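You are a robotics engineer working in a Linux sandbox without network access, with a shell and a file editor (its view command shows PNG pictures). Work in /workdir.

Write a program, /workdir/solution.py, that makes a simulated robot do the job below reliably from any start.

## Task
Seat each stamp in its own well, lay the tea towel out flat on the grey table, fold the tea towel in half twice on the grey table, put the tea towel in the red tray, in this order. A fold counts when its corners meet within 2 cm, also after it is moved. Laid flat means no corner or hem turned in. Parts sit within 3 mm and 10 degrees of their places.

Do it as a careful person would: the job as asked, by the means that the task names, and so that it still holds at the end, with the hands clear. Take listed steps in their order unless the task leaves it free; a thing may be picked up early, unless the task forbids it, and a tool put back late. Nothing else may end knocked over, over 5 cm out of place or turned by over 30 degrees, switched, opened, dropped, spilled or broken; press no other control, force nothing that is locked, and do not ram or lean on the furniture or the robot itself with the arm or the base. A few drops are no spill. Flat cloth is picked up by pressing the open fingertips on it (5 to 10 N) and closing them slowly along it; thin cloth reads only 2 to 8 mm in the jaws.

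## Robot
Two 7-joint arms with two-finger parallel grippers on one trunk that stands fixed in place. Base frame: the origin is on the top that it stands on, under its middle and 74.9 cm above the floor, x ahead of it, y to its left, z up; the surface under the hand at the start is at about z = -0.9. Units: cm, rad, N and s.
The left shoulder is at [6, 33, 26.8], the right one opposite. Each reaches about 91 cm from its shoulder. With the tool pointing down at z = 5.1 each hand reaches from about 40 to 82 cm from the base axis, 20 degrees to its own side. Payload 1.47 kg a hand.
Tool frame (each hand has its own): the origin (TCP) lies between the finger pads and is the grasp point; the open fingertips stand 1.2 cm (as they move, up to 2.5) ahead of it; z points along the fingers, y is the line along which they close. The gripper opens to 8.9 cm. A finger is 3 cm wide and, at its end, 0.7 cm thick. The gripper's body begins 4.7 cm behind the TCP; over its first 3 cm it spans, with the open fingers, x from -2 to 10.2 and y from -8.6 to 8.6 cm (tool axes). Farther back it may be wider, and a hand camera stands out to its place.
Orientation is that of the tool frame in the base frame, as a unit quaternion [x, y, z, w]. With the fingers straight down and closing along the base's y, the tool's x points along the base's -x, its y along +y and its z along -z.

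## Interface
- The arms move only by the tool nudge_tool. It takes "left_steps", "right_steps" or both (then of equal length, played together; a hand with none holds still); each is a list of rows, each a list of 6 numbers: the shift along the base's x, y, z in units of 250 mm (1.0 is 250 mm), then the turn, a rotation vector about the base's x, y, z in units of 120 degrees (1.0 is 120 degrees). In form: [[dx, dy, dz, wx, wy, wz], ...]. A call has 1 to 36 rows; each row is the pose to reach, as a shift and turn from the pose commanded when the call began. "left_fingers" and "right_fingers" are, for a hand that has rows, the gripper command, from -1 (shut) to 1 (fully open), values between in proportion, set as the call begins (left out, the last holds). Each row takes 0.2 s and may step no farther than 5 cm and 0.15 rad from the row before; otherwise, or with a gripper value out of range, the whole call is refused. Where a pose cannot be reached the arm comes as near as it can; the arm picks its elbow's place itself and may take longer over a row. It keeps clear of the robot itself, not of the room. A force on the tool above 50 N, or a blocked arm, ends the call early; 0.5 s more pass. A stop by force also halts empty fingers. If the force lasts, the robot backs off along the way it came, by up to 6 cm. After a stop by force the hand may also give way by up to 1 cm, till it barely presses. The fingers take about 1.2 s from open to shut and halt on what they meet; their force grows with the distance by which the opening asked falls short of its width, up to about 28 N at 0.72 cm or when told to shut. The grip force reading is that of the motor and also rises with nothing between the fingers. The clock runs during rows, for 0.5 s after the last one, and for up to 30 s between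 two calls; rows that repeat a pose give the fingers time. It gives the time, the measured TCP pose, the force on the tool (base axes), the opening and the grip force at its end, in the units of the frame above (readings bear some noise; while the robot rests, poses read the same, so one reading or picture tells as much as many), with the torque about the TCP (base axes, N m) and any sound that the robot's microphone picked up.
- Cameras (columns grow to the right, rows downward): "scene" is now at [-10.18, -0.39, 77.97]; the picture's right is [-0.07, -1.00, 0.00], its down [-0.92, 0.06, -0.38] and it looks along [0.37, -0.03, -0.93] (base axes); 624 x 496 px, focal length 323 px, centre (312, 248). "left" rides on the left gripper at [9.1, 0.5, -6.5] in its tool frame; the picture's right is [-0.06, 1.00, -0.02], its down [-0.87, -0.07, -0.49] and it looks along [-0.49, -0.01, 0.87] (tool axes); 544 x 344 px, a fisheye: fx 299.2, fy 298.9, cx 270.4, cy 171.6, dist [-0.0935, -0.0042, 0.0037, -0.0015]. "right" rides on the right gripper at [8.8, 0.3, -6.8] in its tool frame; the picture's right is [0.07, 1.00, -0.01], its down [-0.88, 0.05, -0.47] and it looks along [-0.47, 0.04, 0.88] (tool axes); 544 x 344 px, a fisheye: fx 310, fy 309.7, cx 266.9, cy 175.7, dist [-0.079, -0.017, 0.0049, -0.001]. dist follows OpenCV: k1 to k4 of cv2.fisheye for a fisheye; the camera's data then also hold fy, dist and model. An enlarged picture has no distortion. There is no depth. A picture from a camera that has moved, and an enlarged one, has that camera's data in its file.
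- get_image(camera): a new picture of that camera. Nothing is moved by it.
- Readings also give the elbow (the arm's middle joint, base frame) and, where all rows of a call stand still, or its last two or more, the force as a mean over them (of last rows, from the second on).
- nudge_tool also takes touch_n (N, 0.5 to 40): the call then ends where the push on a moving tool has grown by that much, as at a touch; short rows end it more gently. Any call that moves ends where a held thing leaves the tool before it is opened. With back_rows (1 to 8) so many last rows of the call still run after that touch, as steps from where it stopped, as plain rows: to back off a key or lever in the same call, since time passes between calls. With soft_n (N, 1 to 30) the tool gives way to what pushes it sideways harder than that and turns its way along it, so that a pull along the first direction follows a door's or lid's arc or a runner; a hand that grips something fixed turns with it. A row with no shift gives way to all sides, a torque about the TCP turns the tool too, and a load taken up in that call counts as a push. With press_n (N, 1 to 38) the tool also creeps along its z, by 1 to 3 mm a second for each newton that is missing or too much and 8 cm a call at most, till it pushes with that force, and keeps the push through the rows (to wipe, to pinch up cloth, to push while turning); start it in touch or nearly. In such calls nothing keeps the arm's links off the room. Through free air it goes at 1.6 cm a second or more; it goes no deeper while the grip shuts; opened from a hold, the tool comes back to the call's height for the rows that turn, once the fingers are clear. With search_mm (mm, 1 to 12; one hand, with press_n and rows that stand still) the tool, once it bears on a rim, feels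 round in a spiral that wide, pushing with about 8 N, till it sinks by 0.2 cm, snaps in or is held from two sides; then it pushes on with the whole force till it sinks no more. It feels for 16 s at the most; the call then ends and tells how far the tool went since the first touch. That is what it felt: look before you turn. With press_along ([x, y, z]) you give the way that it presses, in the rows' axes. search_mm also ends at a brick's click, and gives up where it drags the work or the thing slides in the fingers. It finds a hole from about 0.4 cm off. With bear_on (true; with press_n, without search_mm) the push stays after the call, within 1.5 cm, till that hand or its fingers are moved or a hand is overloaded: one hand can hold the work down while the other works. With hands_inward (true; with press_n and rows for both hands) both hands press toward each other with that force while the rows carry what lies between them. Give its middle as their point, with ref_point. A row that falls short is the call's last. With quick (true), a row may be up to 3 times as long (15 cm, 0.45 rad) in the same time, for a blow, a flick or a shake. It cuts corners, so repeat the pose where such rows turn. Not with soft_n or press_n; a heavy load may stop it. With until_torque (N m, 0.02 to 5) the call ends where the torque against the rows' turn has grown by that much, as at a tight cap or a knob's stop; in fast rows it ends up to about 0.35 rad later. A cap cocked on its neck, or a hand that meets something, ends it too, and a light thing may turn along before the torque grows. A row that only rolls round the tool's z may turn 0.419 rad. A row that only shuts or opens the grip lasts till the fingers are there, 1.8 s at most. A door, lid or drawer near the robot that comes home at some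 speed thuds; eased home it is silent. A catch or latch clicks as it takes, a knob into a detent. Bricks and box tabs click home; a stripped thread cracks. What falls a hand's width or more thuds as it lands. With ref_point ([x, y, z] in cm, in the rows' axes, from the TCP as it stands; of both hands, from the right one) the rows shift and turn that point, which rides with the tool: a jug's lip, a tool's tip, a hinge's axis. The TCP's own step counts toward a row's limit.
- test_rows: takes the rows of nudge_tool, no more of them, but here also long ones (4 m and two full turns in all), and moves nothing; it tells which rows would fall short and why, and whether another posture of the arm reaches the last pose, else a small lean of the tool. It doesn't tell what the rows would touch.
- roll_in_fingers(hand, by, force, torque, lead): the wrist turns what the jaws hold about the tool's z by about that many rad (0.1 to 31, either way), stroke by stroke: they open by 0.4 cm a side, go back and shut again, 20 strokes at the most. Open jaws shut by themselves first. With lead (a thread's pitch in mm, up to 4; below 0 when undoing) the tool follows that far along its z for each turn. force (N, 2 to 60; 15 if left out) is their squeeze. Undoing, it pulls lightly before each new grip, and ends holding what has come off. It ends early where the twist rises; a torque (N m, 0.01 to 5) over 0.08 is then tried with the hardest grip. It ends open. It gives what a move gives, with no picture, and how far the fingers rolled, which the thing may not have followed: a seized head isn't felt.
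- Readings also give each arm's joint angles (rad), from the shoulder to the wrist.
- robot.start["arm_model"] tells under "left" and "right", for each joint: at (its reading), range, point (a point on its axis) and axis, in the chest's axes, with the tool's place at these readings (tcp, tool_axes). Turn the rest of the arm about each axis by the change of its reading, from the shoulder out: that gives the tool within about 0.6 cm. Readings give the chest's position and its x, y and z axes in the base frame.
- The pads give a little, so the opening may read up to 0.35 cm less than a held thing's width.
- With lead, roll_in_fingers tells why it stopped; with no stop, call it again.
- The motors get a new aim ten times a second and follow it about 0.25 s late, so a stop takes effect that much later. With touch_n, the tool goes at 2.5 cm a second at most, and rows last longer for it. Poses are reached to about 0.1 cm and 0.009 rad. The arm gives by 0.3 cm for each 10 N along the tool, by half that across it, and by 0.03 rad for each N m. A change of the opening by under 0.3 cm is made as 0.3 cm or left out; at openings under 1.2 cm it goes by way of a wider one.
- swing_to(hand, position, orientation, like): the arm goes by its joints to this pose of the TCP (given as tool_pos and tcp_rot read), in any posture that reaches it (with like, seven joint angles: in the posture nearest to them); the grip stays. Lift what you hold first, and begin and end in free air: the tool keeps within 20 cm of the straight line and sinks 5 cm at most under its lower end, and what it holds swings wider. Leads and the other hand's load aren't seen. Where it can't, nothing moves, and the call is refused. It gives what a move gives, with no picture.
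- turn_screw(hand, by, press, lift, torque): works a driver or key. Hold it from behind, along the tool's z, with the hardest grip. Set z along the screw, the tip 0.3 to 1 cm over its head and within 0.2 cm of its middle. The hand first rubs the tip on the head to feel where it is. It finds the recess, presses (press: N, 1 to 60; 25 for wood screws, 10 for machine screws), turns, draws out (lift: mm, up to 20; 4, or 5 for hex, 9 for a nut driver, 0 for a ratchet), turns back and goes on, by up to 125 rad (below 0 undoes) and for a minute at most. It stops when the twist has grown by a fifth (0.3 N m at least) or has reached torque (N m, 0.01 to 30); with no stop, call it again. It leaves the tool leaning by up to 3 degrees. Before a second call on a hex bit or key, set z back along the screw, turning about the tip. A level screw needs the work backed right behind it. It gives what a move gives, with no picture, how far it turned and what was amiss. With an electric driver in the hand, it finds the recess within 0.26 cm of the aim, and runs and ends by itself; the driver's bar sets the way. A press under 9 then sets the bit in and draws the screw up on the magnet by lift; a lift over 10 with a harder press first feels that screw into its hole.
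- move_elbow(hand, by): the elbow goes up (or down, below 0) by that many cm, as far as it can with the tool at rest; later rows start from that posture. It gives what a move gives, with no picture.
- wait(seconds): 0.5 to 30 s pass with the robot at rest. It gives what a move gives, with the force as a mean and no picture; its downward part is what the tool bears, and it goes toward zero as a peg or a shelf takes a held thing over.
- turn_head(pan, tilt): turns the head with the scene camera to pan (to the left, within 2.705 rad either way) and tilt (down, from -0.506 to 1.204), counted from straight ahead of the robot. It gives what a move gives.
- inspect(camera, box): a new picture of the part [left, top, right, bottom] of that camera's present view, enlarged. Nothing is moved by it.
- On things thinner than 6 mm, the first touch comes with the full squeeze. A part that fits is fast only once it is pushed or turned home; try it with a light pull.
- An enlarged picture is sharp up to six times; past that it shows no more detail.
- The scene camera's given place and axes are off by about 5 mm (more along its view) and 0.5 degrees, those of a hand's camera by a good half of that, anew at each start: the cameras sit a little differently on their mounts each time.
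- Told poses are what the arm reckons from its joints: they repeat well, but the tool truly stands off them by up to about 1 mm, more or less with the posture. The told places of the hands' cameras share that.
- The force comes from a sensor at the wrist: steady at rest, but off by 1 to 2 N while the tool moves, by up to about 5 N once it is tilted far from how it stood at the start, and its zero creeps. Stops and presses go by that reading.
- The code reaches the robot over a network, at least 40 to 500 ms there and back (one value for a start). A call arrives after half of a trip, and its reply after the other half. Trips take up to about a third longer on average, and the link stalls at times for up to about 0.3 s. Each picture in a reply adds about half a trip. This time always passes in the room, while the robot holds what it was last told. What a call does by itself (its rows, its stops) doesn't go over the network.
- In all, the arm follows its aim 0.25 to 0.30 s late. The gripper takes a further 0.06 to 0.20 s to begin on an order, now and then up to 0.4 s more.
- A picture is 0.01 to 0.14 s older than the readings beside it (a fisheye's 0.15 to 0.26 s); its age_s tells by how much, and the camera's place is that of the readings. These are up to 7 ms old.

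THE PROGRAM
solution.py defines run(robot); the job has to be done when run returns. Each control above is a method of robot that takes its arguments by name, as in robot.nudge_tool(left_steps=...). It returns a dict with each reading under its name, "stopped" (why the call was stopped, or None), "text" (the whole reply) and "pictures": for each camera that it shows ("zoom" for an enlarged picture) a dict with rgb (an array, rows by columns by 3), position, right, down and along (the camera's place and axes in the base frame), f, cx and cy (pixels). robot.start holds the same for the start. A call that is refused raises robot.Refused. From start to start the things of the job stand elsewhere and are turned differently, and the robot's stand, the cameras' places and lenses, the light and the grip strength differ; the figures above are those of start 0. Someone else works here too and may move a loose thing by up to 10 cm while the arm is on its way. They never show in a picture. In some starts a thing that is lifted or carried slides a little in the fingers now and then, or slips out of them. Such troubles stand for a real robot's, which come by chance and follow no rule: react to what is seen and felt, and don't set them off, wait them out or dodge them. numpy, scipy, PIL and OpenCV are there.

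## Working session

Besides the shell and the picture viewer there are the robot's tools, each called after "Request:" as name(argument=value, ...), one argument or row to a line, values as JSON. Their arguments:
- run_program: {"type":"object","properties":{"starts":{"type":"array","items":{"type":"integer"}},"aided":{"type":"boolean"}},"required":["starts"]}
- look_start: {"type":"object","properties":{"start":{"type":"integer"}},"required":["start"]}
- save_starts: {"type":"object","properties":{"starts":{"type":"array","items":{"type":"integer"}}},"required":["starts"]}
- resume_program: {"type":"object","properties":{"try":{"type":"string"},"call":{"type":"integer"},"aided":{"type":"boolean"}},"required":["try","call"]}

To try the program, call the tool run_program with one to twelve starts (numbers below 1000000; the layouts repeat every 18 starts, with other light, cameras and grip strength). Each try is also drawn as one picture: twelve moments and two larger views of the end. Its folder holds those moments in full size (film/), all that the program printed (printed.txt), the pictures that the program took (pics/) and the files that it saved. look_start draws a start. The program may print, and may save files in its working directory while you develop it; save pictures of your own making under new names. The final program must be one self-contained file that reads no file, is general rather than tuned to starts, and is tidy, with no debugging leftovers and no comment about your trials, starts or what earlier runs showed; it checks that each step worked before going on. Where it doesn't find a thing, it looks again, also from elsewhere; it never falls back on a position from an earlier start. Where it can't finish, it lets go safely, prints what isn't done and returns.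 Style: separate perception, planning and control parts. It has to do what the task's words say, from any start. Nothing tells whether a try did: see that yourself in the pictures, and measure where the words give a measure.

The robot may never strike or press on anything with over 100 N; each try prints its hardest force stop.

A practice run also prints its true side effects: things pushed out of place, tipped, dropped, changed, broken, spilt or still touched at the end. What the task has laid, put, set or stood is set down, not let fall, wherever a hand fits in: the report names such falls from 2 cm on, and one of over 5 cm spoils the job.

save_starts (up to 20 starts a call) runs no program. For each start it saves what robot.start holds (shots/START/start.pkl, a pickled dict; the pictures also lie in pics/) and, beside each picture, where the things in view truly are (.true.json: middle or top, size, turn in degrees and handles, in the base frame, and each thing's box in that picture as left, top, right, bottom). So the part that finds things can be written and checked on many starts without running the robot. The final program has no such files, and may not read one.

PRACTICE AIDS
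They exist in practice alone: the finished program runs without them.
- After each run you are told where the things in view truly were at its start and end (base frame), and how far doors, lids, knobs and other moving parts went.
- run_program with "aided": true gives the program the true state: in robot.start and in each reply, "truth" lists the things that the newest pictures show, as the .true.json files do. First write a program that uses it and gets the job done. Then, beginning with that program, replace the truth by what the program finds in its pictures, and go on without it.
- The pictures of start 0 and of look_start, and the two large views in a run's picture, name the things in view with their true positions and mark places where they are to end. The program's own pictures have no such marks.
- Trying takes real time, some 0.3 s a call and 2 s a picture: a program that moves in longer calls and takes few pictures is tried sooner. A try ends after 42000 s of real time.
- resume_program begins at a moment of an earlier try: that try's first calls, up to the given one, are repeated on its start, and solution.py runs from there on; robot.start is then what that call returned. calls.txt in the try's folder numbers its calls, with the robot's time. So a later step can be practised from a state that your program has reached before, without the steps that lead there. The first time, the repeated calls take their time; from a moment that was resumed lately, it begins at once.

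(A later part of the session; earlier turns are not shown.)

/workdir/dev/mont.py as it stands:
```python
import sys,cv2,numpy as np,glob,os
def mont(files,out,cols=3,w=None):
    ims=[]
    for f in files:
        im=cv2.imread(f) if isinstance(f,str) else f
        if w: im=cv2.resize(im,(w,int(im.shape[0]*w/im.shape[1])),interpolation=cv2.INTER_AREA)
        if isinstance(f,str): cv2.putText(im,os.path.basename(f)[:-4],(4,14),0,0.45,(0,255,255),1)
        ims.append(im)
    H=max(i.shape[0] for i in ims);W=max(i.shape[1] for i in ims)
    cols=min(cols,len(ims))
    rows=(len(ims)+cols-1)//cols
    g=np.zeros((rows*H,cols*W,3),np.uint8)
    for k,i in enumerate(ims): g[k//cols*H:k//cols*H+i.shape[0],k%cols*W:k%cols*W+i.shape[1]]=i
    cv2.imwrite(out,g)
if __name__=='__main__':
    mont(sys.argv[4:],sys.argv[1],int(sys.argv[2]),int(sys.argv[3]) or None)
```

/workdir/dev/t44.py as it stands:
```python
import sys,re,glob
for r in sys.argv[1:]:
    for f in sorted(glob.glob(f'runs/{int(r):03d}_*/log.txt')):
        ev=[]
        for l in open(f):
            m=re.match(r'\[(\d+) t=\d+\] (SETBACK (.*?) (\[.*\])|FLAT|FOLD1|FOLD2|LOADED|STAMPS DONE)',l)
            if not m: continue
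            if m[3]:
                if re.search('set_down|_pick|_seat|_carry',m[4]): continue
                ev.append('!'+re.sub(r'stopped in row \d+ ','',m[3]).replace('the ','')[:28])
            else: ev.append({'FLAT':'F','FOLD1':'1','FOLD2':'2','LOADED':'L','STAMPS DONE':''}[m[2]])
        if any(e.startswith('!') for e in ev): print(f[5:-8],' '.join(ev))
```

Request:
run_program(
  starts=[1059,1021,1035,1056,1049,1002,1013,1096,1010,1011,1012,1014],
  aided=true,
)

```text
start 1059: the program ran to its end; ended at 1592 s after 919 calls; force stops 0; side effects: none; picture: runs/052_start1059/film.png
truly, at the start (base frame, cm): yellow star stamp middle [46.8, -37.9, 1.7], turned -151.0 degrees; green triangle stamp middle [38.2, -45.7, 1.7], turned 178.0 degrees; red round stamp middle [47.9, -31.8, 1.7], turned 8.0 degrees; blue square stamp middle [53.9, -25.6, 1.1], turned 77.0 degrees; teal hexagon stamp middle [41.2, -42.7, 1.7], turned 38.0 degrees; pink heart stamp middle [48.6, -45.3, 1.7], turned 43.0 degrees; tea towel middle [38.5, -3.7, 1.1], its own corners [[25.8, -8.2, -0.7], [42.1, -8.1, -0.7], [46.7, 4.7, -0.7], [31.6, 3.4, -0.5]], 24% lying open; grey table top [18.8, 0.0, -0.8], turned -91.0 degrees; red tray top [43.5, 27.5, -0.4], turned -90.0 degrees; wooden stamp holder middle [31.9, -34.7, 0.5], turned 83.0 degrees; grey project board middle [38.6, -35.6, -0.3], turned 83.0 degrees
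truly, at the end (base frame, cm): yellow star stamp middle [28.5, -39.8, 2.3], turned -134.0 degrees; green triangle stamp middle [29.2, -34.8, 2.3], turned -157.0 degrees; red round stamp middle [29.7, -29.1, 2.3], turned 7.0 degrees; blue square stamp middle [33.7, -40.2, 2.3], turned 83.0 degrees; teal hexagon stamp middle [34.2, -35.0, 2.3], turned 24.0 degrees; pink heart stamp middle [35.1, -29.8, 2.3], turned 82.0 degrees; tea towel middle [34.3, 3.0, 1.0], its own corners [[28.6, -3.1, -0.2], [44.4, 9.7, -0.5], [48.7, -2.4, -0.5], [41.2, 6.7, -0.7]], 25% lying open; grey table top [18.8, 0.0, -0.8], turned -91.0 degrees; red tray top [41.0, 24.1, -0.4], turned -91.0 degrees; red tray middle [41.0, 24.1, 0.8], turned 89.0 degrees; grey project board middle [38.4, -35.5, -0.3], turned 83.0 degrees; wooden stamp holder middle [31.7, -34.7, 0.5], turned 83.0 degrees
Starting over with the towel: the towel did not open.
Starting over with the towel: stopped in row 19 (left hand): the held thing left the tool; the commanded pose is now the measured one.
Starting over with the towel: the hands would meet.
Starting over with the towel: the hands would meet.
Starting over with the towel: the hands would meet.
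Starting over with the towel: a corner has only now come free.
Starting over with the towel: forced.

start 1021: the program ran to its end; ended at 1785 s after 1149 calls; force stops 0; side effects: none; picture: runs/052_start1021/film.png
truly, at the start (base frame, cm): yellow star stamp middle [49.1, -45.7, 1.8], turned 59.0 degrees; green triangle stamp middle [54.8, -34.2, 1.3], turned 81.0 degrees; red round stamp middle [42.9, -51.0, 1.7], turned -143.0 degrees; blue square stamp middle [47.1, -37.9, 1.8], turned 73.0 degrees; teal hexagon stamp middle [44.0, -32.1, 1.8], turned 153.0 degrees; pink heart stamp middle [42.3, -38.6, 1.8], turned 48.0 degrees; tea towel middle [35.1, -4.3, 1.5], its own corners [[21.5, -7.3, -0.6], [34.2, -10.3, -0.6], [43.0, 4.0, -0.6], [28.8, -4.9, 4.6]], 20% lying open; grey table top [21.9, -3.3, -0.7], turned -95.0 degrees; red tray top [45.7, 23.0, -0.3], turned -87.0 degrees; wooden stamp holder middle [30.3, -40.1, 0.6], turned 90.0 degrees; grey project board middle [37.4, -40.1, -0.2], turned 90.0 degrees; red tray middle [45.7, 23.0, 0.9], turned 93.0 degrees
truly, at the end (base frame, cm): yellow star stamp middle [26.3, -45.6, 2.5], turned 92.0 degrees; green triangle stamp middle [25.7, -40.0, 2.5], turned 92.0 degrees; red round stamp middle [26.1, -34.4, 2.5], turned -134.0 degrees; blue square stamp middle [32.0, -45.3, 2.5], turned 92.0 degrees; teal hexagon stamp middle [31.8, -39.8, 2.5], turned 152.0 degrees; pink heart stamp middle [31.8, -34.3, 2.5], turned 92.0 degrees; tea towel middle [48.9, 22.7, 0.1], its own corners [[59.3, 15.8, 0.3], [59.6, 15.9, -0.2], [59.4, 16.4, -0.2], [59.1, 15.6, 0.5]], 25% lying open; grey table top [21.9, -3.3, -0.7], turned -95.0 degrees; red tray top [45.7, 22.6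, -0.3], turned -87.0 degrees; red tray middle [45.7, 22.6, 0.9], turned 93.0 degrees; grey project board middle [36.1, -39.7, -0.2], turned 92.0 degrees; wooden stamp holder middle [29.0, -39.9, 0.6], turned 92.0 degrees; dauber middle [54.8, 67.3, 1.9], turned -95.0 degrees
Starting over with the towel: forced.
Starting over with the towel: the towel did not open.
Starting over with the towel: no long hem was found.
Starting over with the towel: this is not a long hem.
All steps are done.

start 1035: the program ran to its end; ended at 2199 s after 1377 calls; force stops 0; side effects: gift tray was pushed out of place; picture: runs/052_start1035/film.png
truly, at the start (base frame, cm): yellow star stamp middle [48.2, -24.7, 2.1], turned 135.0 degrees; green triangle stamp middle [41.2, -26.3, 2.1], turned -85.0 degrees; red round stamp middle [41.3, -38.6, 2.1], turned -21.0 degrees; blue square stamp middle [48.0, -33.7, 2.1], turned 98.0 degrees; teal hexagon stamp middle [44.2, -20.2, 1.9], turned 154.0 degrees; pink heart stamp middle [51.8, -38.6, 2.1], turned 177.0 degrees; tea towel middle [40.8, 6.3, 1.6], its own corners [[27.7, 0.5, -0.3], [43.6, 2.3, -0.3], [49.1, 14.1, -0.3], [34.0, 6.7, 1.8]], 21% lying open; grey table top [19.3, 3.1, -0.4], turned -90.0 degrees; red tray top [42.4, 31.9, 0.0], turned -87.0 degrees; wooden stamp holder middle [31.3, -31.9, 1.0], turned 92.0 degrees; grey project board middle [38.2, -31.7, 0.2], turned 92.0 degrees; red tray middle [42.4, 31.9, 1.1], turned 93.0 degrees
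truly, at the end (base frame, cm): yellow star stamp middle [28.5, -37.6, 2.7], turned 164.0 degrees; green triangle stamp middle [28.5, -31.7, 2.7], turned -28.0 degrees; red round stamp middle [28.2, -26.9, 2.7], turned -23.0 degrees; blue square stamp middle [33.9, -37.2, 2.7], turned 92.0 degrees; teal hexagon stamp middle [33.6, -31.9, 2.7], turned 152.0 degrees; pink heart stamp middle [33.5, -26.7, 2.7], turned 92.0 degrees; tea towel middle [50.2, 19.0, 1.0], its own corners [[48.7, 15.4, -0.3], [43.1, 14.4, 0.6], [62.7, 14.5, -4.3], [46.9, 25.3, -0.3]], 21% lying open; grey table top [19.3, 3.1, -0.4], turned -90.0 degrees; red tray top [43.5, 43.9, 0.0], turned -90.0 degrees; grey project board middle [37.9, -31.8, 0.2], turned 92.0 degrees; wooden stamp holder middle [31.0, -32.1, 1.0], turned 92.0 degrees; red tray middle [43.5, 43.9, 1.1], turned 90.0 degrees
Starting over with the towel: forced.
Starting over with the towel: stopped in row 15 (left hand): the held thing left the tool; the commanded pose is now the measured one.
Starting over with the towel: the towel does not lie folded in the tray.
Starting over with the towel: the hands would meet.
Starting over with the towel: the hands would meet.
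Starting over with the towel: the hands would meet.
Starting over with the towel: the hands would meet.

start 1056: the program ran to its end; ended at 1760 s after 1119 calls; force stops 0; side effects: none; picture: runs/052_start1056/film.png
truly, at the start (base frame, cm): yellow star stamp middle [43.6, -39.9, 1.9], turned -104.0 degrees; green triangle stamp middle [41.3, -45.0, 1.9], turned 110.0 degrees; red round stamp middle [52.2, -32.1, 1.9], turned -37.0 degrees; blue square stamp middle [44.5, -32.2, 1.9], turned -144.0 degrees; teal hexagon stamp middle [42.1, -25.1, 1.4], turned -91.0 degrees; pink heart stamp middle [52.1, -46.2, 1.9], turned -150.0 degrees; tea towel middle [32.8, -1.4, 1.5], its own corners [[19.0, -5.0, -0.4], [34.6, -5.8, -0.4], [42.3, 4.7, -0.4], [25.2, -0.3, 3.3]], 21% lying open; grey table top [19.5, -2.0, -0.5], turned -89.0 degrees; red tray top [38.7, 29.9, -0.1], turned -80.0 degrees; wooden stamp holder middle [32.7, -37.2, 0.7], turned 90.0 degrees; grey project board middle [39.7, -37.2, 0.0], turned 90.0 degrees
truly, at the end (base frame, cm): yellow star stamp middle [29.7, -42.2, 2.5], turned -127.0 degrees; green triangle stamp middle [29.2, -36.7, 2.5], turned 88.0 degrees; red round stamp middle [29.9, -31.4, 2.5], turned -40.0 degrees; blue square stamp middle [34.8, -42.1, 2.5], turned 179.0 degrees; teal hexagon stamp middle [35.0, -36.9, 2.5], turned -91.0 degrees; pink heart stamp middle [35.3, -31.5, 2.5], turned 89.0 degrees; tea towel middle [40.8, 30.5, 0.6], its own corners [[50.5, 24.3, 1.2], [52.7, 24.2, 0.2], [51.7, 24.8, 0.5], [52.1, 25.0, 0.5]], 25% lying open; grey table top [19.5, -2.0, -0.5], turned -89.0 degrees; red tray top [38.6, 30.1, -0.1], turned -81.0 degrees; red tray middle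 [38.6, 30.1, 1.0], turned 99.0 degrees; grey project board middle [39.2, -37.4, 0.0], turned 89.0 degrees; wooden stamp holder middle [32.4, -36.8, 0.7], turned 89.0 degrees
Starting over with the towel: forced.
Starting over with the towel: the towel did not open.
Starting over with the towel: stopped in row 27 (right hand): the held thing left the tool; the commanded pose is now the measured one.
All steps are done.

start 1049: the program ran to its end; ended at 1784 s after 1228 calls; force stops 0; side effects: none; picture: runs/052_start1049/film.png
truly, at the start (base frame, cm): yellow star stamp middle [42.9, -33.9, 1.7], turned 98.0 degrees; green triangle stamp middle [46.4, -44.1, 1.7], turned -27.0 degrees; red round stamp middle [44.5, -38.9, 1.7], turned 155.0 degrees; blue square stamp middle [51.3, -44.1, 1.7], turned 30.0 degrees; teal hexagon stamp middle [52.2, -35.2, 1.7], turned 96.0 degrees; pink heart stamp middle [54.3, -46.7, 1.7], turned -57.0 degrees; tea towel middle [31.9, -6.5, 0.9], its own corners [[17.9, -12.1, -0.9], [33.5, -11.4, -0.8], [42.2, 0.8, -0.9], [24.5, -0.9, -0.7]], 26% lying open; grey table top [18.4, -6.3, -0.9], turned -90.0 degrees; red tray top [38.6, 23.5, -0.5], turned -103.0 degrees; wooden stamp holder middle [31.3, -43.0, 0.8], turned 105.0 degrees; grey project board middle [38.4, -41.1, -0.4], turned 105.0 degrees; red tray middle [38.6, 23.5, 0.6], turned 77.0 degrees
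truly, at the end (base frame, cm): yellow star stamp middle [30.1, -49.4, 2.7], turned 104.0 degrees; green triangle stamp middle [29.0, -43.3, 2.7], turned -15.0 degrees; red round stamp middle [27.3, -38.4, 2.7], turned 154.0 degrees; blue square stamp middle [35.7, -48.0, 2.7], turned 14.0 degrees; teal hexagon stamp middle [34.2, -42.5, 2.7], turned 104.0 degrees; pink heart stamp middle [32.9, -36.9, 2.7], turned 102.0 degrees; tea towel middle [41.4, 23.1, -0.1], its own corners [[49.4, 14.7, -0.3], [49.9, 13.8, -0.5], [49.8, 13.1, 0.8], [49.0, 16.1, -0.5]], 26% lying open; grey table top [18.4, -6.3, -0.9], turned -90.0 degrees; red tray top [38.7, 23.6, -0.5], turned -103.0 degrees; red tray middle [38.7, 23.6, 0.6], turned 77.0 degrees; grey project board middle [38.5, -41.1, -0.4], turned 105.0 degrees; wooden stamp holder middle [31.6, -43.2, 0.8], turned 104.0 degrees; dauber middle [44.9, 66.9, 1.7], turned -90.0 degrees
Starting over with the towel: forced.
Starting over with the towel: the hands would meet.
Starting over with the towel: the towel did not open.
Starting over with the towel: this is not a long hem.
Starting over with the towel: a corner has only now come free.
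All steps are done.

start 1002: the program ran to its end; ended at 1256 s after 836 calls; force stops 0; side effects: gift tray was pushed out of place; picture: runs/052_start1002/film.png
truly, at the start (base frame, cm): yellow star stamp middle [43.6, -40.0, 1.9], turned -104.0 degrees; green triangle stamp middle [41.3, -45.0, 1.9], turned 110.0 degrees; red round stamp middle [52.2, -32.1, 1.9], turned -37.0 degrees; blue square stamp middle [44.5, -32.2, 1.9], turned -144.0 degrees; teal hexagon stamp middle [42.1, -25.1, 1.4], turned -91.0 degrees; pink heart stamp middle [52.1, -46.2, 1.9], turned -150.0 degrees; tea towel middle [32.8, -1.4, 1.5], its own corners [[19.0, -5.0, -0.4], [34.6, -5.8, -0.4], [42.3, 4.7, -0.4], [25.2, -0.3, 3.3]], 21% lying open; grey table top [19.5, -2.0, -0.5], turned -89.0 degrees; red tray top [38.7, 29.9, -0.1], turned -80.0 degrees; wooden stamp holder middle [32.7, -37.2, 0.7], turned 90.0 degrees; grey project board middle [39.6, -37.2, 0.0], turned 90.0 degrees; red tray middle [38.7, 29.9, 1.0], turned 100.0 degrees
truly, at the end (base frame, cm): yellow star stamp middle [30.6, -42.5, 2.5], turned -126.0 degrees; green triangle stamp middle [29.9, -37.3, 2.5], turned 90.0 degrees; red round stamp middle [30.4, -31.9, 2.5], turned -35.0 degrees; blue square stamp middle [35.7, -42.4, 2.5], turned 180.0 degrees; teal hexagon stamp middle [35.6, -37.1, 2.5], turned -90.0 degrees; pink heart stamp middle [35.8, -31.9, 2.5], turned 90.0 degrees; tea towel middle [54.2, 11.9, 0.7], its own corners [[60.7, 18.4, -6.7], [60.7, 10.4, -0.5], [56.7, 5.1, -0.4], [52.2, 8.1, -0.4]], 18% lying open; grey table top [19.5, -2.0, -0.5], turned -89.0 degrees; red tray top [42.4, 39.6, -0.1], turned -89.0 degrees; grey project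 board middle [39.9, -37.3, 0.0], turned 90.0 degrees; wooden stamp holder middle [33.0, -37.2, 0.7], turned 90.0 degrees; red tray middle [42.4, 39.6, 1.0], turned 91.0 degrees
Starting over with the towel: forced.
Starting over with the towel: a corner has only now come free.
Starting over with the towel: a corner has only now come free.
Starting over with the towel: the hands would meet.
Starting over with the towel: the towel is not in sight.
Starting over with the towel: a corner has only now come free.
Starting over with the towel: a corner has only now come free.

start 1013: the program ran to its end; ended at 1096 s after 699 calls; force stops 0; side effects: gift tray was pushed out of place; picture: runs/052_start1013/film.png
truly, at the start (base frame, cm): yellow star stamp middle [42.9, -33.9, 1.7], turned 98.0 degrees; green triangle stamp middle [46.4, -44.1, 1.7], turned -27.0 degrees; red round stamp middle [44.5, -38.9, 1.7], turned 155.0 degrees; blue square stamp middle [51.3, -44.1, 1.7], turned 30.0 degrees; teal hexagon stamp middle [52.2, -35.2, 1.7], turned 96.0 degrees; pink heart stamp middle [54.3, -46.7, 1.7], turned -57.0 degrees; tea towel middle [31.9, -6.5, 0.9], its own corners [[17.9, -12.1, -0.9], [33.5, -11.4, -0.8], [42.2, 0.8, -0.9], [24.5, -0.9, -0.7]], 26% lying open; grey table top [18.4, -6.3, -0.9], turned -90.0 degrees; red tray top [38.6, 23.5, -0.5], turned -103.0 degrees; wooden stamp holder middle [31.3, -43.0, 0.8], turned 105.0 degrees; grey project board middle [38.4, -41.1, -0.4], turned 105.0 degrees; red tray middle [38.6, 23.5, 0.6], turned 77.0 degrees
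truly, at the end (base frame, cm): yellow star stamp middle [29.5, -49.4, 2.7], turned 103.0 degrees; green triangle stamp middle [28.5, -43.3, 2.7], turned -17.0 degrees; red round stamp middle [26.9, -38.2, 2.7], turned 154.0 degrees; blue square stamp middle [35.1, -48.0, 2.7], turned 12.0 degrees; teal hexagon stamp middle [33.7, -42.5, 2.7], turned 102.0 degrees; pink heart stamp middle [32.7, -36.9, 2.7], turned 103.0 degrees; tea towel middle [29.1, 1.5, -0.4], its own corners [[45.3, 10.0, -0.9], [21.6, -19.6, 0.2], [44.0, -4.0, -0.8], [27.1, 9.8, 1.0]], 44% lying open; grey table top [18.4, -6.3, -0.9], turned -90.0 degrees; red tray top [40.7, 39.2, -0.5], turned -90.0 degrees; grey project board middle [38.5, -41.1, -0.4], turned 105.0 degrees; wooden stamp holder middle [31.1, -43.1, 0.8], turned 103.0 degrees; red tray middle [40.7, 39.2, 0.6], turned 90.0 degrees; dauber middle [44.9, 66.9, 1.7], turned -90.0 degrees
Starting over with the towel: a corner or a hem is turned in.
Starting over with the towel: the corner has moved.
Starting over with the towel: this is not a long hem.
Starting over with the towel: no long hem was found.
Starting over with the towel: a corner has only now come free.
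Starting over with the towel: the corner has moved.
Starting over with the towel: the towel did not open.

start 1096: the program ran to its end; ended at 1348 s after 850 calls; force stops 0; side effects: gift tray was pushed out of place; picture: runs/052_start1096/film.png
truly, at the start (base frame, cm): yellow star stamp middle [46.0, -41.1, 2.3], turned 118.0 degrees; green triangle stamp middle [42.7, -36.0, 2.3], turned 154.0 degrees; red round stamp middle [52.4, -43.7, 2.3], turned -18.0 degrees; blue square stamp middle [56.4, -40.3, 2.3], turned 103.0 degrees; teal hexagon stamp middle [49.7, -26.3, 2.3], turned -96.0 degrees; pink heart stamp middle [41.1, -28.1, 2.3], turned 161.0 degrees; tea towel middle [34.6, -4.0, 1.9], its own corners [[21.7, -10.0, -0.1], [37.7, -8.4, -0.1], [43.3, 2.9, -0.1], [28.1, -4.6, 3.3]], 22% lying open; grey table top [19.1, -4.5, -0.2], turned -87.0 degrees; red tray top [38.0, 28.6, 0.2], turned -90.0 degrees; wooden stamp holder middle [33.4, -39.8, 1.1], turned 109.0 degrees; grey project board middle [40.0, -37.6, 0.3], turned 109.0 degrees
truly, at the end (base frame, cm): yellow star stamp middle [31.9, -46.7, 2.9], turned 110.0 degrees; green triangle stamp middle [29.6, -41.7, 2.9], turned 110.0 degrees; red round stamp middle [28.3, -36.4, 2.9], turned -22.0 degrees; blue square stamp middle [37.2, -44.8, 2.9], turned 110.0 degrees; teal hexagon stamp middle [35.3, -39.6, 2.9], turned -70.0 degrees; pink heart stamp middle [33.5, -34.5, 2.9], turned 111.0 degrees; tea towel middle [36.5, -7.7, 0.9], its own corners [[39.4, -19.2, 1.9], [32.8, 3.4, 0.2], [29.7, 12.1, -0.1], [37.8, -12.2, -0.1]], 25% lying open; grey table top [19.1, -4.5, -0.2], turned -87.0 degrees; red tray top [40.7, 43.0, 0.2], turned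 -87.0 degrees; grey project board middle [39.2, -37.8, 0.3], turned 110.0 degrees; wooden stamp holder middle [32.8, -40.6, 1.1], turned 110.0 degrees; red tray middle [40.7, 43.0, 1.3], turned 93.0 degrees; dauber middle [42.5, 69.7, 2.5], turned -87.0 degrees
Starting over with the towel: the towel is not in the fingers.
Starting over with the towel: forced.
Starting over with the towel: stopped in row 32 (right hand): the held thing left the tool; the commanded pose is now the measured one.
Starting over with the towel: the towel did not open.
Starting over with the towel: this is not a long hem.
Starting over with the towel: a corner has only now come free.
Starting over with the towel: stopped in row 10 (left hand): the held thing left the tool; the commanded pose is now the measured one.

start 1010: the program ran to its end; ended at 1800 s after 1182 calls; force stops 0; side effects: none; picture: runs/052_start1010/film.png
truly, at the start (base frame, cm): yellow star stamp middle [49.7, -34.0, 2.2], turned 21.0 degrees; green triangle stamp middle [58.6, -19.7, 1.9], turned 123.0 degrees; red round stamp middle [49.4, -40.4, 2.2], turned -21.0 degrees; blue square stamp middle [57.6, -31.6, 2.2], turned -57.0 degrees; teal hexagon stamp middle [51.3, -19.8, 1.9], turned -162.0 degrees; pink heart stamp middle [59.4, -39.6, 2.2], turned 71.0 degrees; tea towel middle [39.2, 2.0, 1.4], its own corners [[27.4, -6.5, -0.3], [43.1, -2.3, -0.3], [45.6, 11.1, -0.3], [32.5, 9.3, -0.1]], 27% lying open; grey table top [21.4, 0.0, -0.4], turned -84.0 degrees; red tray top [35.9, 33.0, 0.0], turned -75.0 degrees; wooden stamp holder middle [37.9, -35.3, 0.9], turned 105.0 degrees; grey project board middle [44.7, -33.5, 0.1], turned 105.0 degrees; red tray middle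 [35.9, 33.0, 1.0], turned 105.0 degrees
truly, at the end (base frame, cm): yellow star stamp middle [36.9, -41.4, 2.8], turned -111.0 degrees; green triangle stamp middle [34.8, -36.2, 2.8], turned 104.0 degrees; red round stamp middle [33.9, -30.8, 2.8], turned -23.0 degrees; blue square stamp middle [42.0, -39.9, 2.8], turned -76.0 degrees; teal hexagon stamp middle [40.6, -34.6, 2.8], turned -135.0 degrees; pink heart stamp middle [39.2, -29.3, 2.8], turned 105.0 degrees; tea towel middle [38.1, 33.9, 0.4], its own corners [[48.8, 29.1, 0.2], [48.5, 30.8, 0.1], [49.1, 29.5, 0.9], [48.4, 29.9, 0.1]], 25% lying open; grey table top [21.4, 0.0, -0.4], turned -84.0 degrees; red tray top [35.9, 33.4, 0.0], turned -75.0 degrees; grey project board middle [44.7, -33.5, 0.1], turned 105.0 degrees; wooden stamp holder middle [37.9, -35.3, 0.9], turned 105.0 degrees; red tray middle [35.9, 33.4, 1.0], turned 105.0 degrees
Starting over with the towel: forced.
Starting over with the towel: stopped in row 6 (left hand): the held thing left the tool; the commanded pose is now the measured one.
Starting over with the towel: a corner or a hem is turned in.
All steps are done.

start 1011: the program ran to its end; ended at 1742 s after 998 calls; force stops 0; side effects: none; picture: runs/052_start1011/film.png
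truly, at the start (base frame, cm): yellow star stamp middle [42.0, -31.4, 2.3], turned 24.0 degrees; green triangle stamp middle [45.5, -36.9, 2.3], turned -91.0 degrees; red round stamp middle [42.4, -50.4, 2.0], turned -88.0 degrees; blue square stamp middle [41.7, -42.7, 2.3], turned 169.0 degrees; teal hexagon stamp middle [51.8, -30.4, 2.3], turned -17.0 degrees; pink heart stamp middle [49.0, -47.4, 2.3], turned 177.0 degrees; tea towel middle [38.0, -3.7, 1.7], its own corners [[25.7, -9.8, -0.1], [41.3, -8.3, -0.1], [44.9, 5.1, -0.1], [31.4, 1.8, 0.3]], 26% lying open; grey table top [17.4, -5.0, -0.2], turned -89.0 degrees; red tray top [36.5, 29.9, 0.2], turned -86.0 degrees; grey project board middle [38.0, -38.6, 0.3], turned 89.0 degrees; wooden stamp holder middle [31.7, -38.5, 1.3], turned 89.0 degrees; red tray middle [36.5, 29.9, 1.3], turned 94.0 degrees
truly, at the end (base frame, cm): yellow star stamp middle [28.8, -43.9, 3.0], turned 17.0 degrees; green triangle stamp middle [29.3, -38.1, 3.0], turned -31.0 degrees; red round stamp middle [29.1, -33.1, 3.0], turned -91.0 degrees; blue square stamp middle [34.3, -44.1, 3.2], turned 179.0 degrees; teal hexagon stamp middle [34.3, -38.6, 3.2], turned -29.0 degrees; pink heart stamp middle [34.6, -33.2, 3.2], turned 89.0 degrees; tea towel middle [38.6, 31.5, 0.7], its own corners [[49.0, 23.7, 0.9], [49.0, 24.8, 0.5], [49.1, 24.1, 0.3], [47.4, 23.3, 0.9]], 26% lying open; grey table top [17.4, -5.0, -0.2], turned -89.0 degrees; red tray top [36.6, 30.5, 0.2], turned -87.0 degrees; red tray middle [36.6, 30.5, 1.3], turned 93.0 degrees; grey project board middle [38.0, -38.7, 0.3], turned 89.0 degrees; wooden stamp holder middle [31.8, -38.6, 1.3], turned 89.0 degrees; dauber middle [42.8, 68.6, 2.5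], turned -89.0 degrees
Starting over with the towel: forced.
Starting over with the towel: stopped in row 3 (right hand): the held thing left the tool; the commanded pose is now the measured one.
Starting over with the towel: the towel did not open.
Starting over with the towel: stopped in row 17 (right hand): the held thing left the tool; the commanded pose is now the measured one.
Starting over with the towel: the towel did not open.
All steps are done.

start 1012: the program ran to its end; ended at 1352 s after 878 calls; force stops 0; side effects: none; picture: runs/052_start1012/film.png
truly, at the start (base frame, cm): yellow star stamp middle [41.8, -48.9, 1.9], turned 172.0 degrees; green triangle stamp middle [41.2, -27.4, 2.3], turned 42.0 degrees; red round stamp middle [43.4, -41.4, 2.3], turned -165.0 degrees; blue square stamp middle [54.6, -38.5, 2.3], turned -65.0 degrees; teal hexagon stamp middle [54.2, -28.6, 2.3], turned -143.0 degrees; pink heart stamp middle [55.2, -47.7, 1.7], turned -115.0 degrees; tea towel middle [38.8, -6.3, 1.9], its own corners [[24.3, -9.8, 0.0], [41.5, -11.2, 0.0], [48.3, 0.5, 0.0], [35.0, -0.5, 0.1]], 23% lying open; grey table top [22.4, -1.8, -0.1], turned -94.0 degrees; red tray top [41.0, 23.9, 0.3], turned -87.0 degrees; wooden stamp holder middle [32.8, -37.4, 1.2], turned 94.0 degrees; grey project board middle [40.0, -36.9, 0.4], turned 94.0 degrees; red tray middle [41.0, 23.9, 1.4], turned 93.0 degrees
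truly, at the end (base frame, cm): yellow star stamp middle [29.6, -42.4, 2.9], turned -122.0 degrees; green triangle stamp middle [28.4, -37.3, 2.9], turned 95.0 degrees; red round stamp middle [28.7, -32.2, 2.9], turned -169.0 degrees; blue square stamp middle [34.4, -41.9, 2.9], turned -86.0 degrees; teal hexagon stamp middle [33.9, -36.9, 2.9], turned -146.0 degrees; pink heart stamp middle [33.8, -31.9, 2.9], turned 94.0 degrees; tea towel middle [44.0, 25.2, 0.6], its own corners [[54.0, 17.2, 1.0], [53.8, 17.4, 0.7], [53.6, 17.4, 0.4], [53.7, 18.1, 1.2]], 25% lying open; grey table top [22.4, -1.8, -0.1], turned -94.0 degrees; red tray top [41.1, 24.3, 0.3], turned -88.0 degrees; red tray middle [41.1, 24.3, 1.4], turned 92.0 degrees; grey project board middle [39.4, -36.7, 0.4], turned 94.0 degrees; wooden stamp holder middle [31.6, -37.1, 1.2], turned 94.0 degrees
Starting over with the towel: forced.
Starting over with the towel: the towel did not open.
All steps are done.

start 1014: the program ran to its end; ended at 1939 s after 1229 calls; force stops 0; side effects: gift tray was pushed out of place; picture: runs/052_start1014/film.png
truly, at the start (base frame, cm): yellow star stamp middle [47.5, -40.0, 1.9], turned -80.0 degrees; green triangle stamp middle [55.0, -26.3, 1.3], turned 37.0 degrees; red round stamp middle [44.9, -45.6, 1.9], turned 6.0 degrees; blue square stamp middle [44.5, -35.4, 1.9], turned -171.0 degrees; teal hexagon stamp middle [42.0, -25.0, 1.3], turned -167.0 degrees; pink heart stamp middle [54.6, -47.6, 1.3], turned -46.0 degrees; tea towel middle [36.6, 2.1, 1.5], its own corners [[22.9, -2.1, -0.5], [39.3, -3.5, -0.5], [46.2, 9.2, -0.5], [30.8, 5.6, -0.5]], 24% lying open; grey table top [21.7, -0.2, -0.6], turned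 -93.0 degrees; red tray top [41.6, 27.7, -0.2], turned -78.0 degrees; wooden stamp holder middle [33.4, -35.4, 1.1], turned 80.0 degrees; grey project board middle [39.9, -36.3, 0.0], turned 80.0 degrees; red tray middle [41.6, 27.7, 0.9], turned 102.0 degrees
truly, at the end (base frame, cm): yellow star stamp middle [30.2, -39.8, 2.9], turned -64.0 degrees; green triangle stamp middle [30.4, -34.6, 2.9], turned 80.0 degrees; red round stamp middle [31.9, -29.6, 2.9], turned 5.0 degrees; blue square stamp middle [35.1, -40.8, 2.9], turned 170.0 degrees; teal hexagon stamp middle [36.1, -35.7, 2.9], turned -161.0 degrees; pink heart stamp middle [37.1, -30.6, 2.9], turned 80.0 degrees; tea towel middle [41.2, 11.5, -0.4], its own corners [[59.2, -7.7, -0.1], [51.9, 29.8, -0.2], [23.1, 29.2, -0.5], [29.7, -10.5, -0.5]], 94% lying open; grey table top [21.7, -0.2, -0.6], turned -93.0 degrees; red tray top [46.2, 45.5, -0.2], turned -89.0 degrees; grey project board middle [40.0, -36.3, 0.0], turned 80.0 degrees; wooden stamp holder middle [33.5, -35.3, 1.1], turned 80.0 degrees; red tray middle [46.2, 45.5, 0.9], turned 91.0 degrees; dauber middle [52.3, 71.4, 2.1], turned -93.0 degrees
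Starting over with the towel: a corner or a hem is turned in.
Starting over with the towel: forced.
Starting over with the towel: the towel did not open.
Starting over with the towel: a corner or a hem is turned in.
Starting over with the towel: a corner or a hem is turned in.
Starting over with the towel: stopped in row 9 (right hand): the held thing left the tool; the commanded pose is now the measured one.
Starting over with the towel: a corner or a hem is turned in.
```

```bash
cd /workdir; cp -r src src_052; python3 dev/t44.py 052 | cut -c1-260; for s in 1059 1013 1096 1014; do echo $s; awk '/ROUND 1/{f=1} /ROUND 2/{f=0} f' runs/052_start$s/log.txt | grep -v TRAY | cut -c1-180 | sed 's/\[\[.*\]\] sides/sides/'; done
```

```text
052_start1002  F 1 2 L !forced !a corner has only now come f !a corner has only now come f !hands would meet !towel is not in sight !a corner has only now come f !a corner has only now come f
052_start1010  F 1 !forced !(left hand): held thing left !a corner or a hem is turned  F 1 2 L 
052_start1011  F 1 !forced !(right hand): held thing lef !towel did not open !(right hand): held thing lef !towel did not open F 1 2 L 
052_start1012  F 1 !forced !(right hand): held thing lef !towel did not open !(left hand): held thing left F 1 2 L 
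052_start1013  !a corner or a hem is turned  !(left hand): held thing left !corner has moved !this is not a long hem !no long hem was found !a corner has only now come f !corner has moved !(right hand): held thing lef !towel did not open
052_start1014  !a corner or a hem is turned  F 1 2 !forced !towel did not open !a corner or a hem is turned  !a corner or a hem is turned  !(right hand): held thing lef !(left hand): held thing left !a corner or a hem is turned 
052_start1021  F 1 2 L !forced !towel did not open !no long hem was found !this is not a long hem F 1 2 L 
052_start1035  F 1 2 L !forced !(left hand): held thing left F 1 2 L !towel does not lie folded in !hands would meet !hands would meet !hands would meet !hands would meet
052_start1049  F 1 2 L !forced !(left hand): held thing left !hands would meet !towel did not open !this is not a long hem !a corner has only now come f !(right hand): held thing lef F 1 2 L 
052_start1056  F 1 2 L !forced !(left hand): held thing left !towel did not open !(right hand): held thing lef F 1 2 L 
052_start1059  !towel did not open !(left hand): held thing left !hands would meet !hands would meet !hands would meet !a corner has only now come f F 1 2 L !forced
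052_start1096  !towel is not in fingers F 1 2 !forced !(right hand): held thing lef !towel did not open !this is not a long hem !a corner has only now come f !(left hand): held thing left
1059
[182 t=298] ROUND 1
[203 t=328] LOOK 325 [([30.6, -12.8], 0.55, 'l')]
[213 t=344] PINCH True [('l', [29.06, -8.34, 0.44], 0.35, 18.0)]
[218 t=358] LOOK 282 []
[228 t=374] PINCH True [('r', [38.47, -0.37, 0.61], 0.31, 8.0)]
[231 t=386] SPAN 41.0
[241 t=407] LOOK 449 [([36.7, 8.2], 0.9, 'r')]
[251 t=423] PINCH True [('r', [52.32, -12.9, 0.45], 0.27, 27.3)]
[254 t=430] SPAN 41.4
[265 t=454] SHEET sides [22.82 50.04 25.32 20.26] skew -7.28 gaps [0.77 1.47 0.31 1.02] dent 1.36
[265 t=454] SETBACK the towel did not open ['_sr2', 'run', '_smooth']
1013
[182 t=280] ROUND 1
[203 t=309] LOOK 357 [([18.0, -12.6], 0.9, 'l'), ([24.1, -15.6], 0.53, 'l'), ([38.3, -14.2], 0.87, 'l')]
[213 t=326] PINCH True [('l', [21.18, -12.74, 0.34], 0.27, 5.0)]
[216 t=330] LOOK 466 [([23.2, 0.2], 0.88, 'r')]
[226 t=344] PINCH True [('r', [41.95, -2.84, 0.47], 0.36, 4.6)]
[229 t=355] SPAN 45.8
[238 t=371] LOOK 655 [([31.3, -2.1], 0.9, 'r')]
[249 t=387] PINCH True [('r', [34.83, -0.74, 0.51], 0.33, 3.2)]
[252 t=393] SPAN 34.9
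[263 t=415] SHEET sides [31.08 42.7  31.53 40.19] skew -0.29 gaps [0.72 0.14 0.68 0.23] dent 0.61
[275 t=436] SHEET sides [30.43 42.94 31.18 41.56] skew -0.16 gaps [0.21 0.26 0.63 0.52] dent 0.62
[287 t=457] SHEET sides [30.43 42.99 31.15 41.64] skew -0.08 gaps [0.12 0.22 0.68 0.54] dent 0.65
[299 t=479] SHEET sides [30.46 43.27 31.15 41.45] skew 0.2 gaps [0.14 0.27 0.88 0.53] dent 0.57
[306 t=492] BRUSH 2
[310 t=498] SHEET sides [30.5  43.27 31.09 41.55] skew 0.14 gaps [0.16 0.28 0.69 0.54] dent 0.69
[310 t=498] SETBACK a corner or a hem is turned in ['_sr2', 'run', '_smooth']
1096
[186 t=291] ROUND 1
[207 t=319] LOOK 308 [([24.1, 0.3], 0.85, 'r'), ([22.3, -10.4], 0.89, 'l')]
[217 t=335] PINCH True [('l', [24.99, -10.51, 1.11], 0.24, 27.7)]
[220 t=339] LOOK 405 [([25.7, 5.4], 0.88, 'r')]
[230 t=353] PINCH True [('r', [38.66, 0.8, 1.35], 0.55, 4.0)]
[233 t=363] SPAN 39.0
[234 t=366] SETBACK the towel is not in the fingers ['_take_long_hem', '_fan_out', 'carry', 'check']
1014
[183 t=259] ROUND 1
[204 t=285] LOOK 346 [([43.4, -5.5], 0.8, 'l'), ([26.3, 10.7], 0.78, 'r'), ([22.7, -2.0], 0.93, 'l')]
[215 t=302] PINCH True [('l', [26.22, -3.68, 0.8], 0.25, 28.3)]
[218 t=306] LOOK 387 [([30.4, 2.1], 0.8, 'r')]
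[228 t=319] PINCH True [('r', [46.13, 5.49, 0.65], 0.4, 6.5)]
[231 t=332] SPAN 44.4
[240 t=347] LOOK 679 [([39.3, 12.8], 0.92, 'l'), ([35.3, -0.7], 0.89, 'r')]
[250 t=361] PINCH True [('r', [38.22, 0.75, 0.75], 0.25, 28.0)]
[253 t=366] SPAN 34.8
[264 t=389] SHEET sides [30.64 40.3  31.48 38.55] skew 0.45 gaps [0.45 0.77 0.4  0.25] dent 0.43
[284 t=423] SHEET sides [30.17 42.09 31.21 39.6 ] skew -0.36 gaps [0.07 0.88 0.29 0.15] dent 0.55
[296 t=446] SHEET sides [30.19 41.75 31.2  39.72] skew -0.68 gaps [0.05 0.84 0.35 0.24] dent 0.54
[316 t=478] SHEET sides [30.3  42.34 30.83 39.52] skew -0.33 gaps [0.05 0.71 0.13 0.18] dent 0.64
[316 t=478] SETBACK a corner or a hem is turned in ['_sr2', 'run', '_smooth']
```

```bash
cd /workdir; for r in 041 048 052; do for d in runs/${r}_*; do grep PINCH $d/log.txt | head -3 | sed 's/.*\], \([0-9.]*\), \([0-9.]*\)).*/\1:\2/' | tr '\n' ' '; grep SPAN $d/log.txt | head -1 | sed 's/.*SPAN//' | tr '\n' '|'; done; echo; done; python3 dev/vw.py 052 1059,1013,1096,1014 '(scene .* look|_take |measure plan)' 7 270 0:7
```

```text
0.24:28.4 0.36:28.0 0.24:28.0  46.8|0.23:27.9 0.39:27.9 0.23:27.8  43.5|0.24:23.8 0.27:23.5 0.24:23.7  46.8|0.24:27.8 0.41:27.7 0.28:6.8  43.4|0.24:28.3 0.49:5.3 0.24:28.0  46.6|0.23:24.7 0.48:24.5 0.27:3.9  32.2|0.24:27.7 0.28:27.7 0.24:27.8  42.6|0.31:3.2 0.27:3.4 0.27:6.6  46.9|0.28:5.3 0.32:24.0 0.28:4.8  43.5|0.23:28.1 0.39:27.7 0.23:28.1  38.1|0.24:27.6 0.4:27.7 0.24:28.4  43.7|
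0.33:4.5 0.33:27.7 0.33:3.3  40.7|0.26:28.1 0.38:3.5 0.26:28.1  44.9|0.33:3.0 0.36:6.5 0.24:25.6  45.6|0.24:27.8 1.2:21.8 0.24:28.1  43.9|0.28:21.6 0.32:21.9 0.24:21.9  46.9|0.23:25.6 0.29:25.6 0.23:26.3  45.9|0.23:26.6 0.32:6.3 0.32:4.1  41.4|0.32:28.2 0.25:27.5 0.25:27.4  41.9|0.24:28.1 0.53:3.0 0.24:27.7  38.9|0.36:6.0 0.28:3.8 0.32:3.4  42.4|
0.28:27.6 0.33:2.8 0.25:27.9  44.9|0.28:5.0 0.45:7.3 0.33:3.3  45.4|0.27:16.9 0.35:28.0 0.23:27.6  31.1|0.4:4.4 0.36:25.9 0.33:2.6  46.8|0.27:5.0 0.36:4.6 0.33:3.2  45.8|0.25:28.3 0.4:6.5 0.25:28.0  44.4|0.24:22.2 0.32:21.7 0.24:21.5  46.9|0.29:27.5 0.31:27.9 0.23:27.4  42.7|0.23:24.4 0.29:25.7 0.23:25.6  45.8|0.23:27.0 0.32:7.4 0.23:26.9  41.7|0.35:18.0 0.31:8.0 0.27:27.3  41.0|0.24:27.7 0.55:4.0 0.24:28.0  39.0|
28
```

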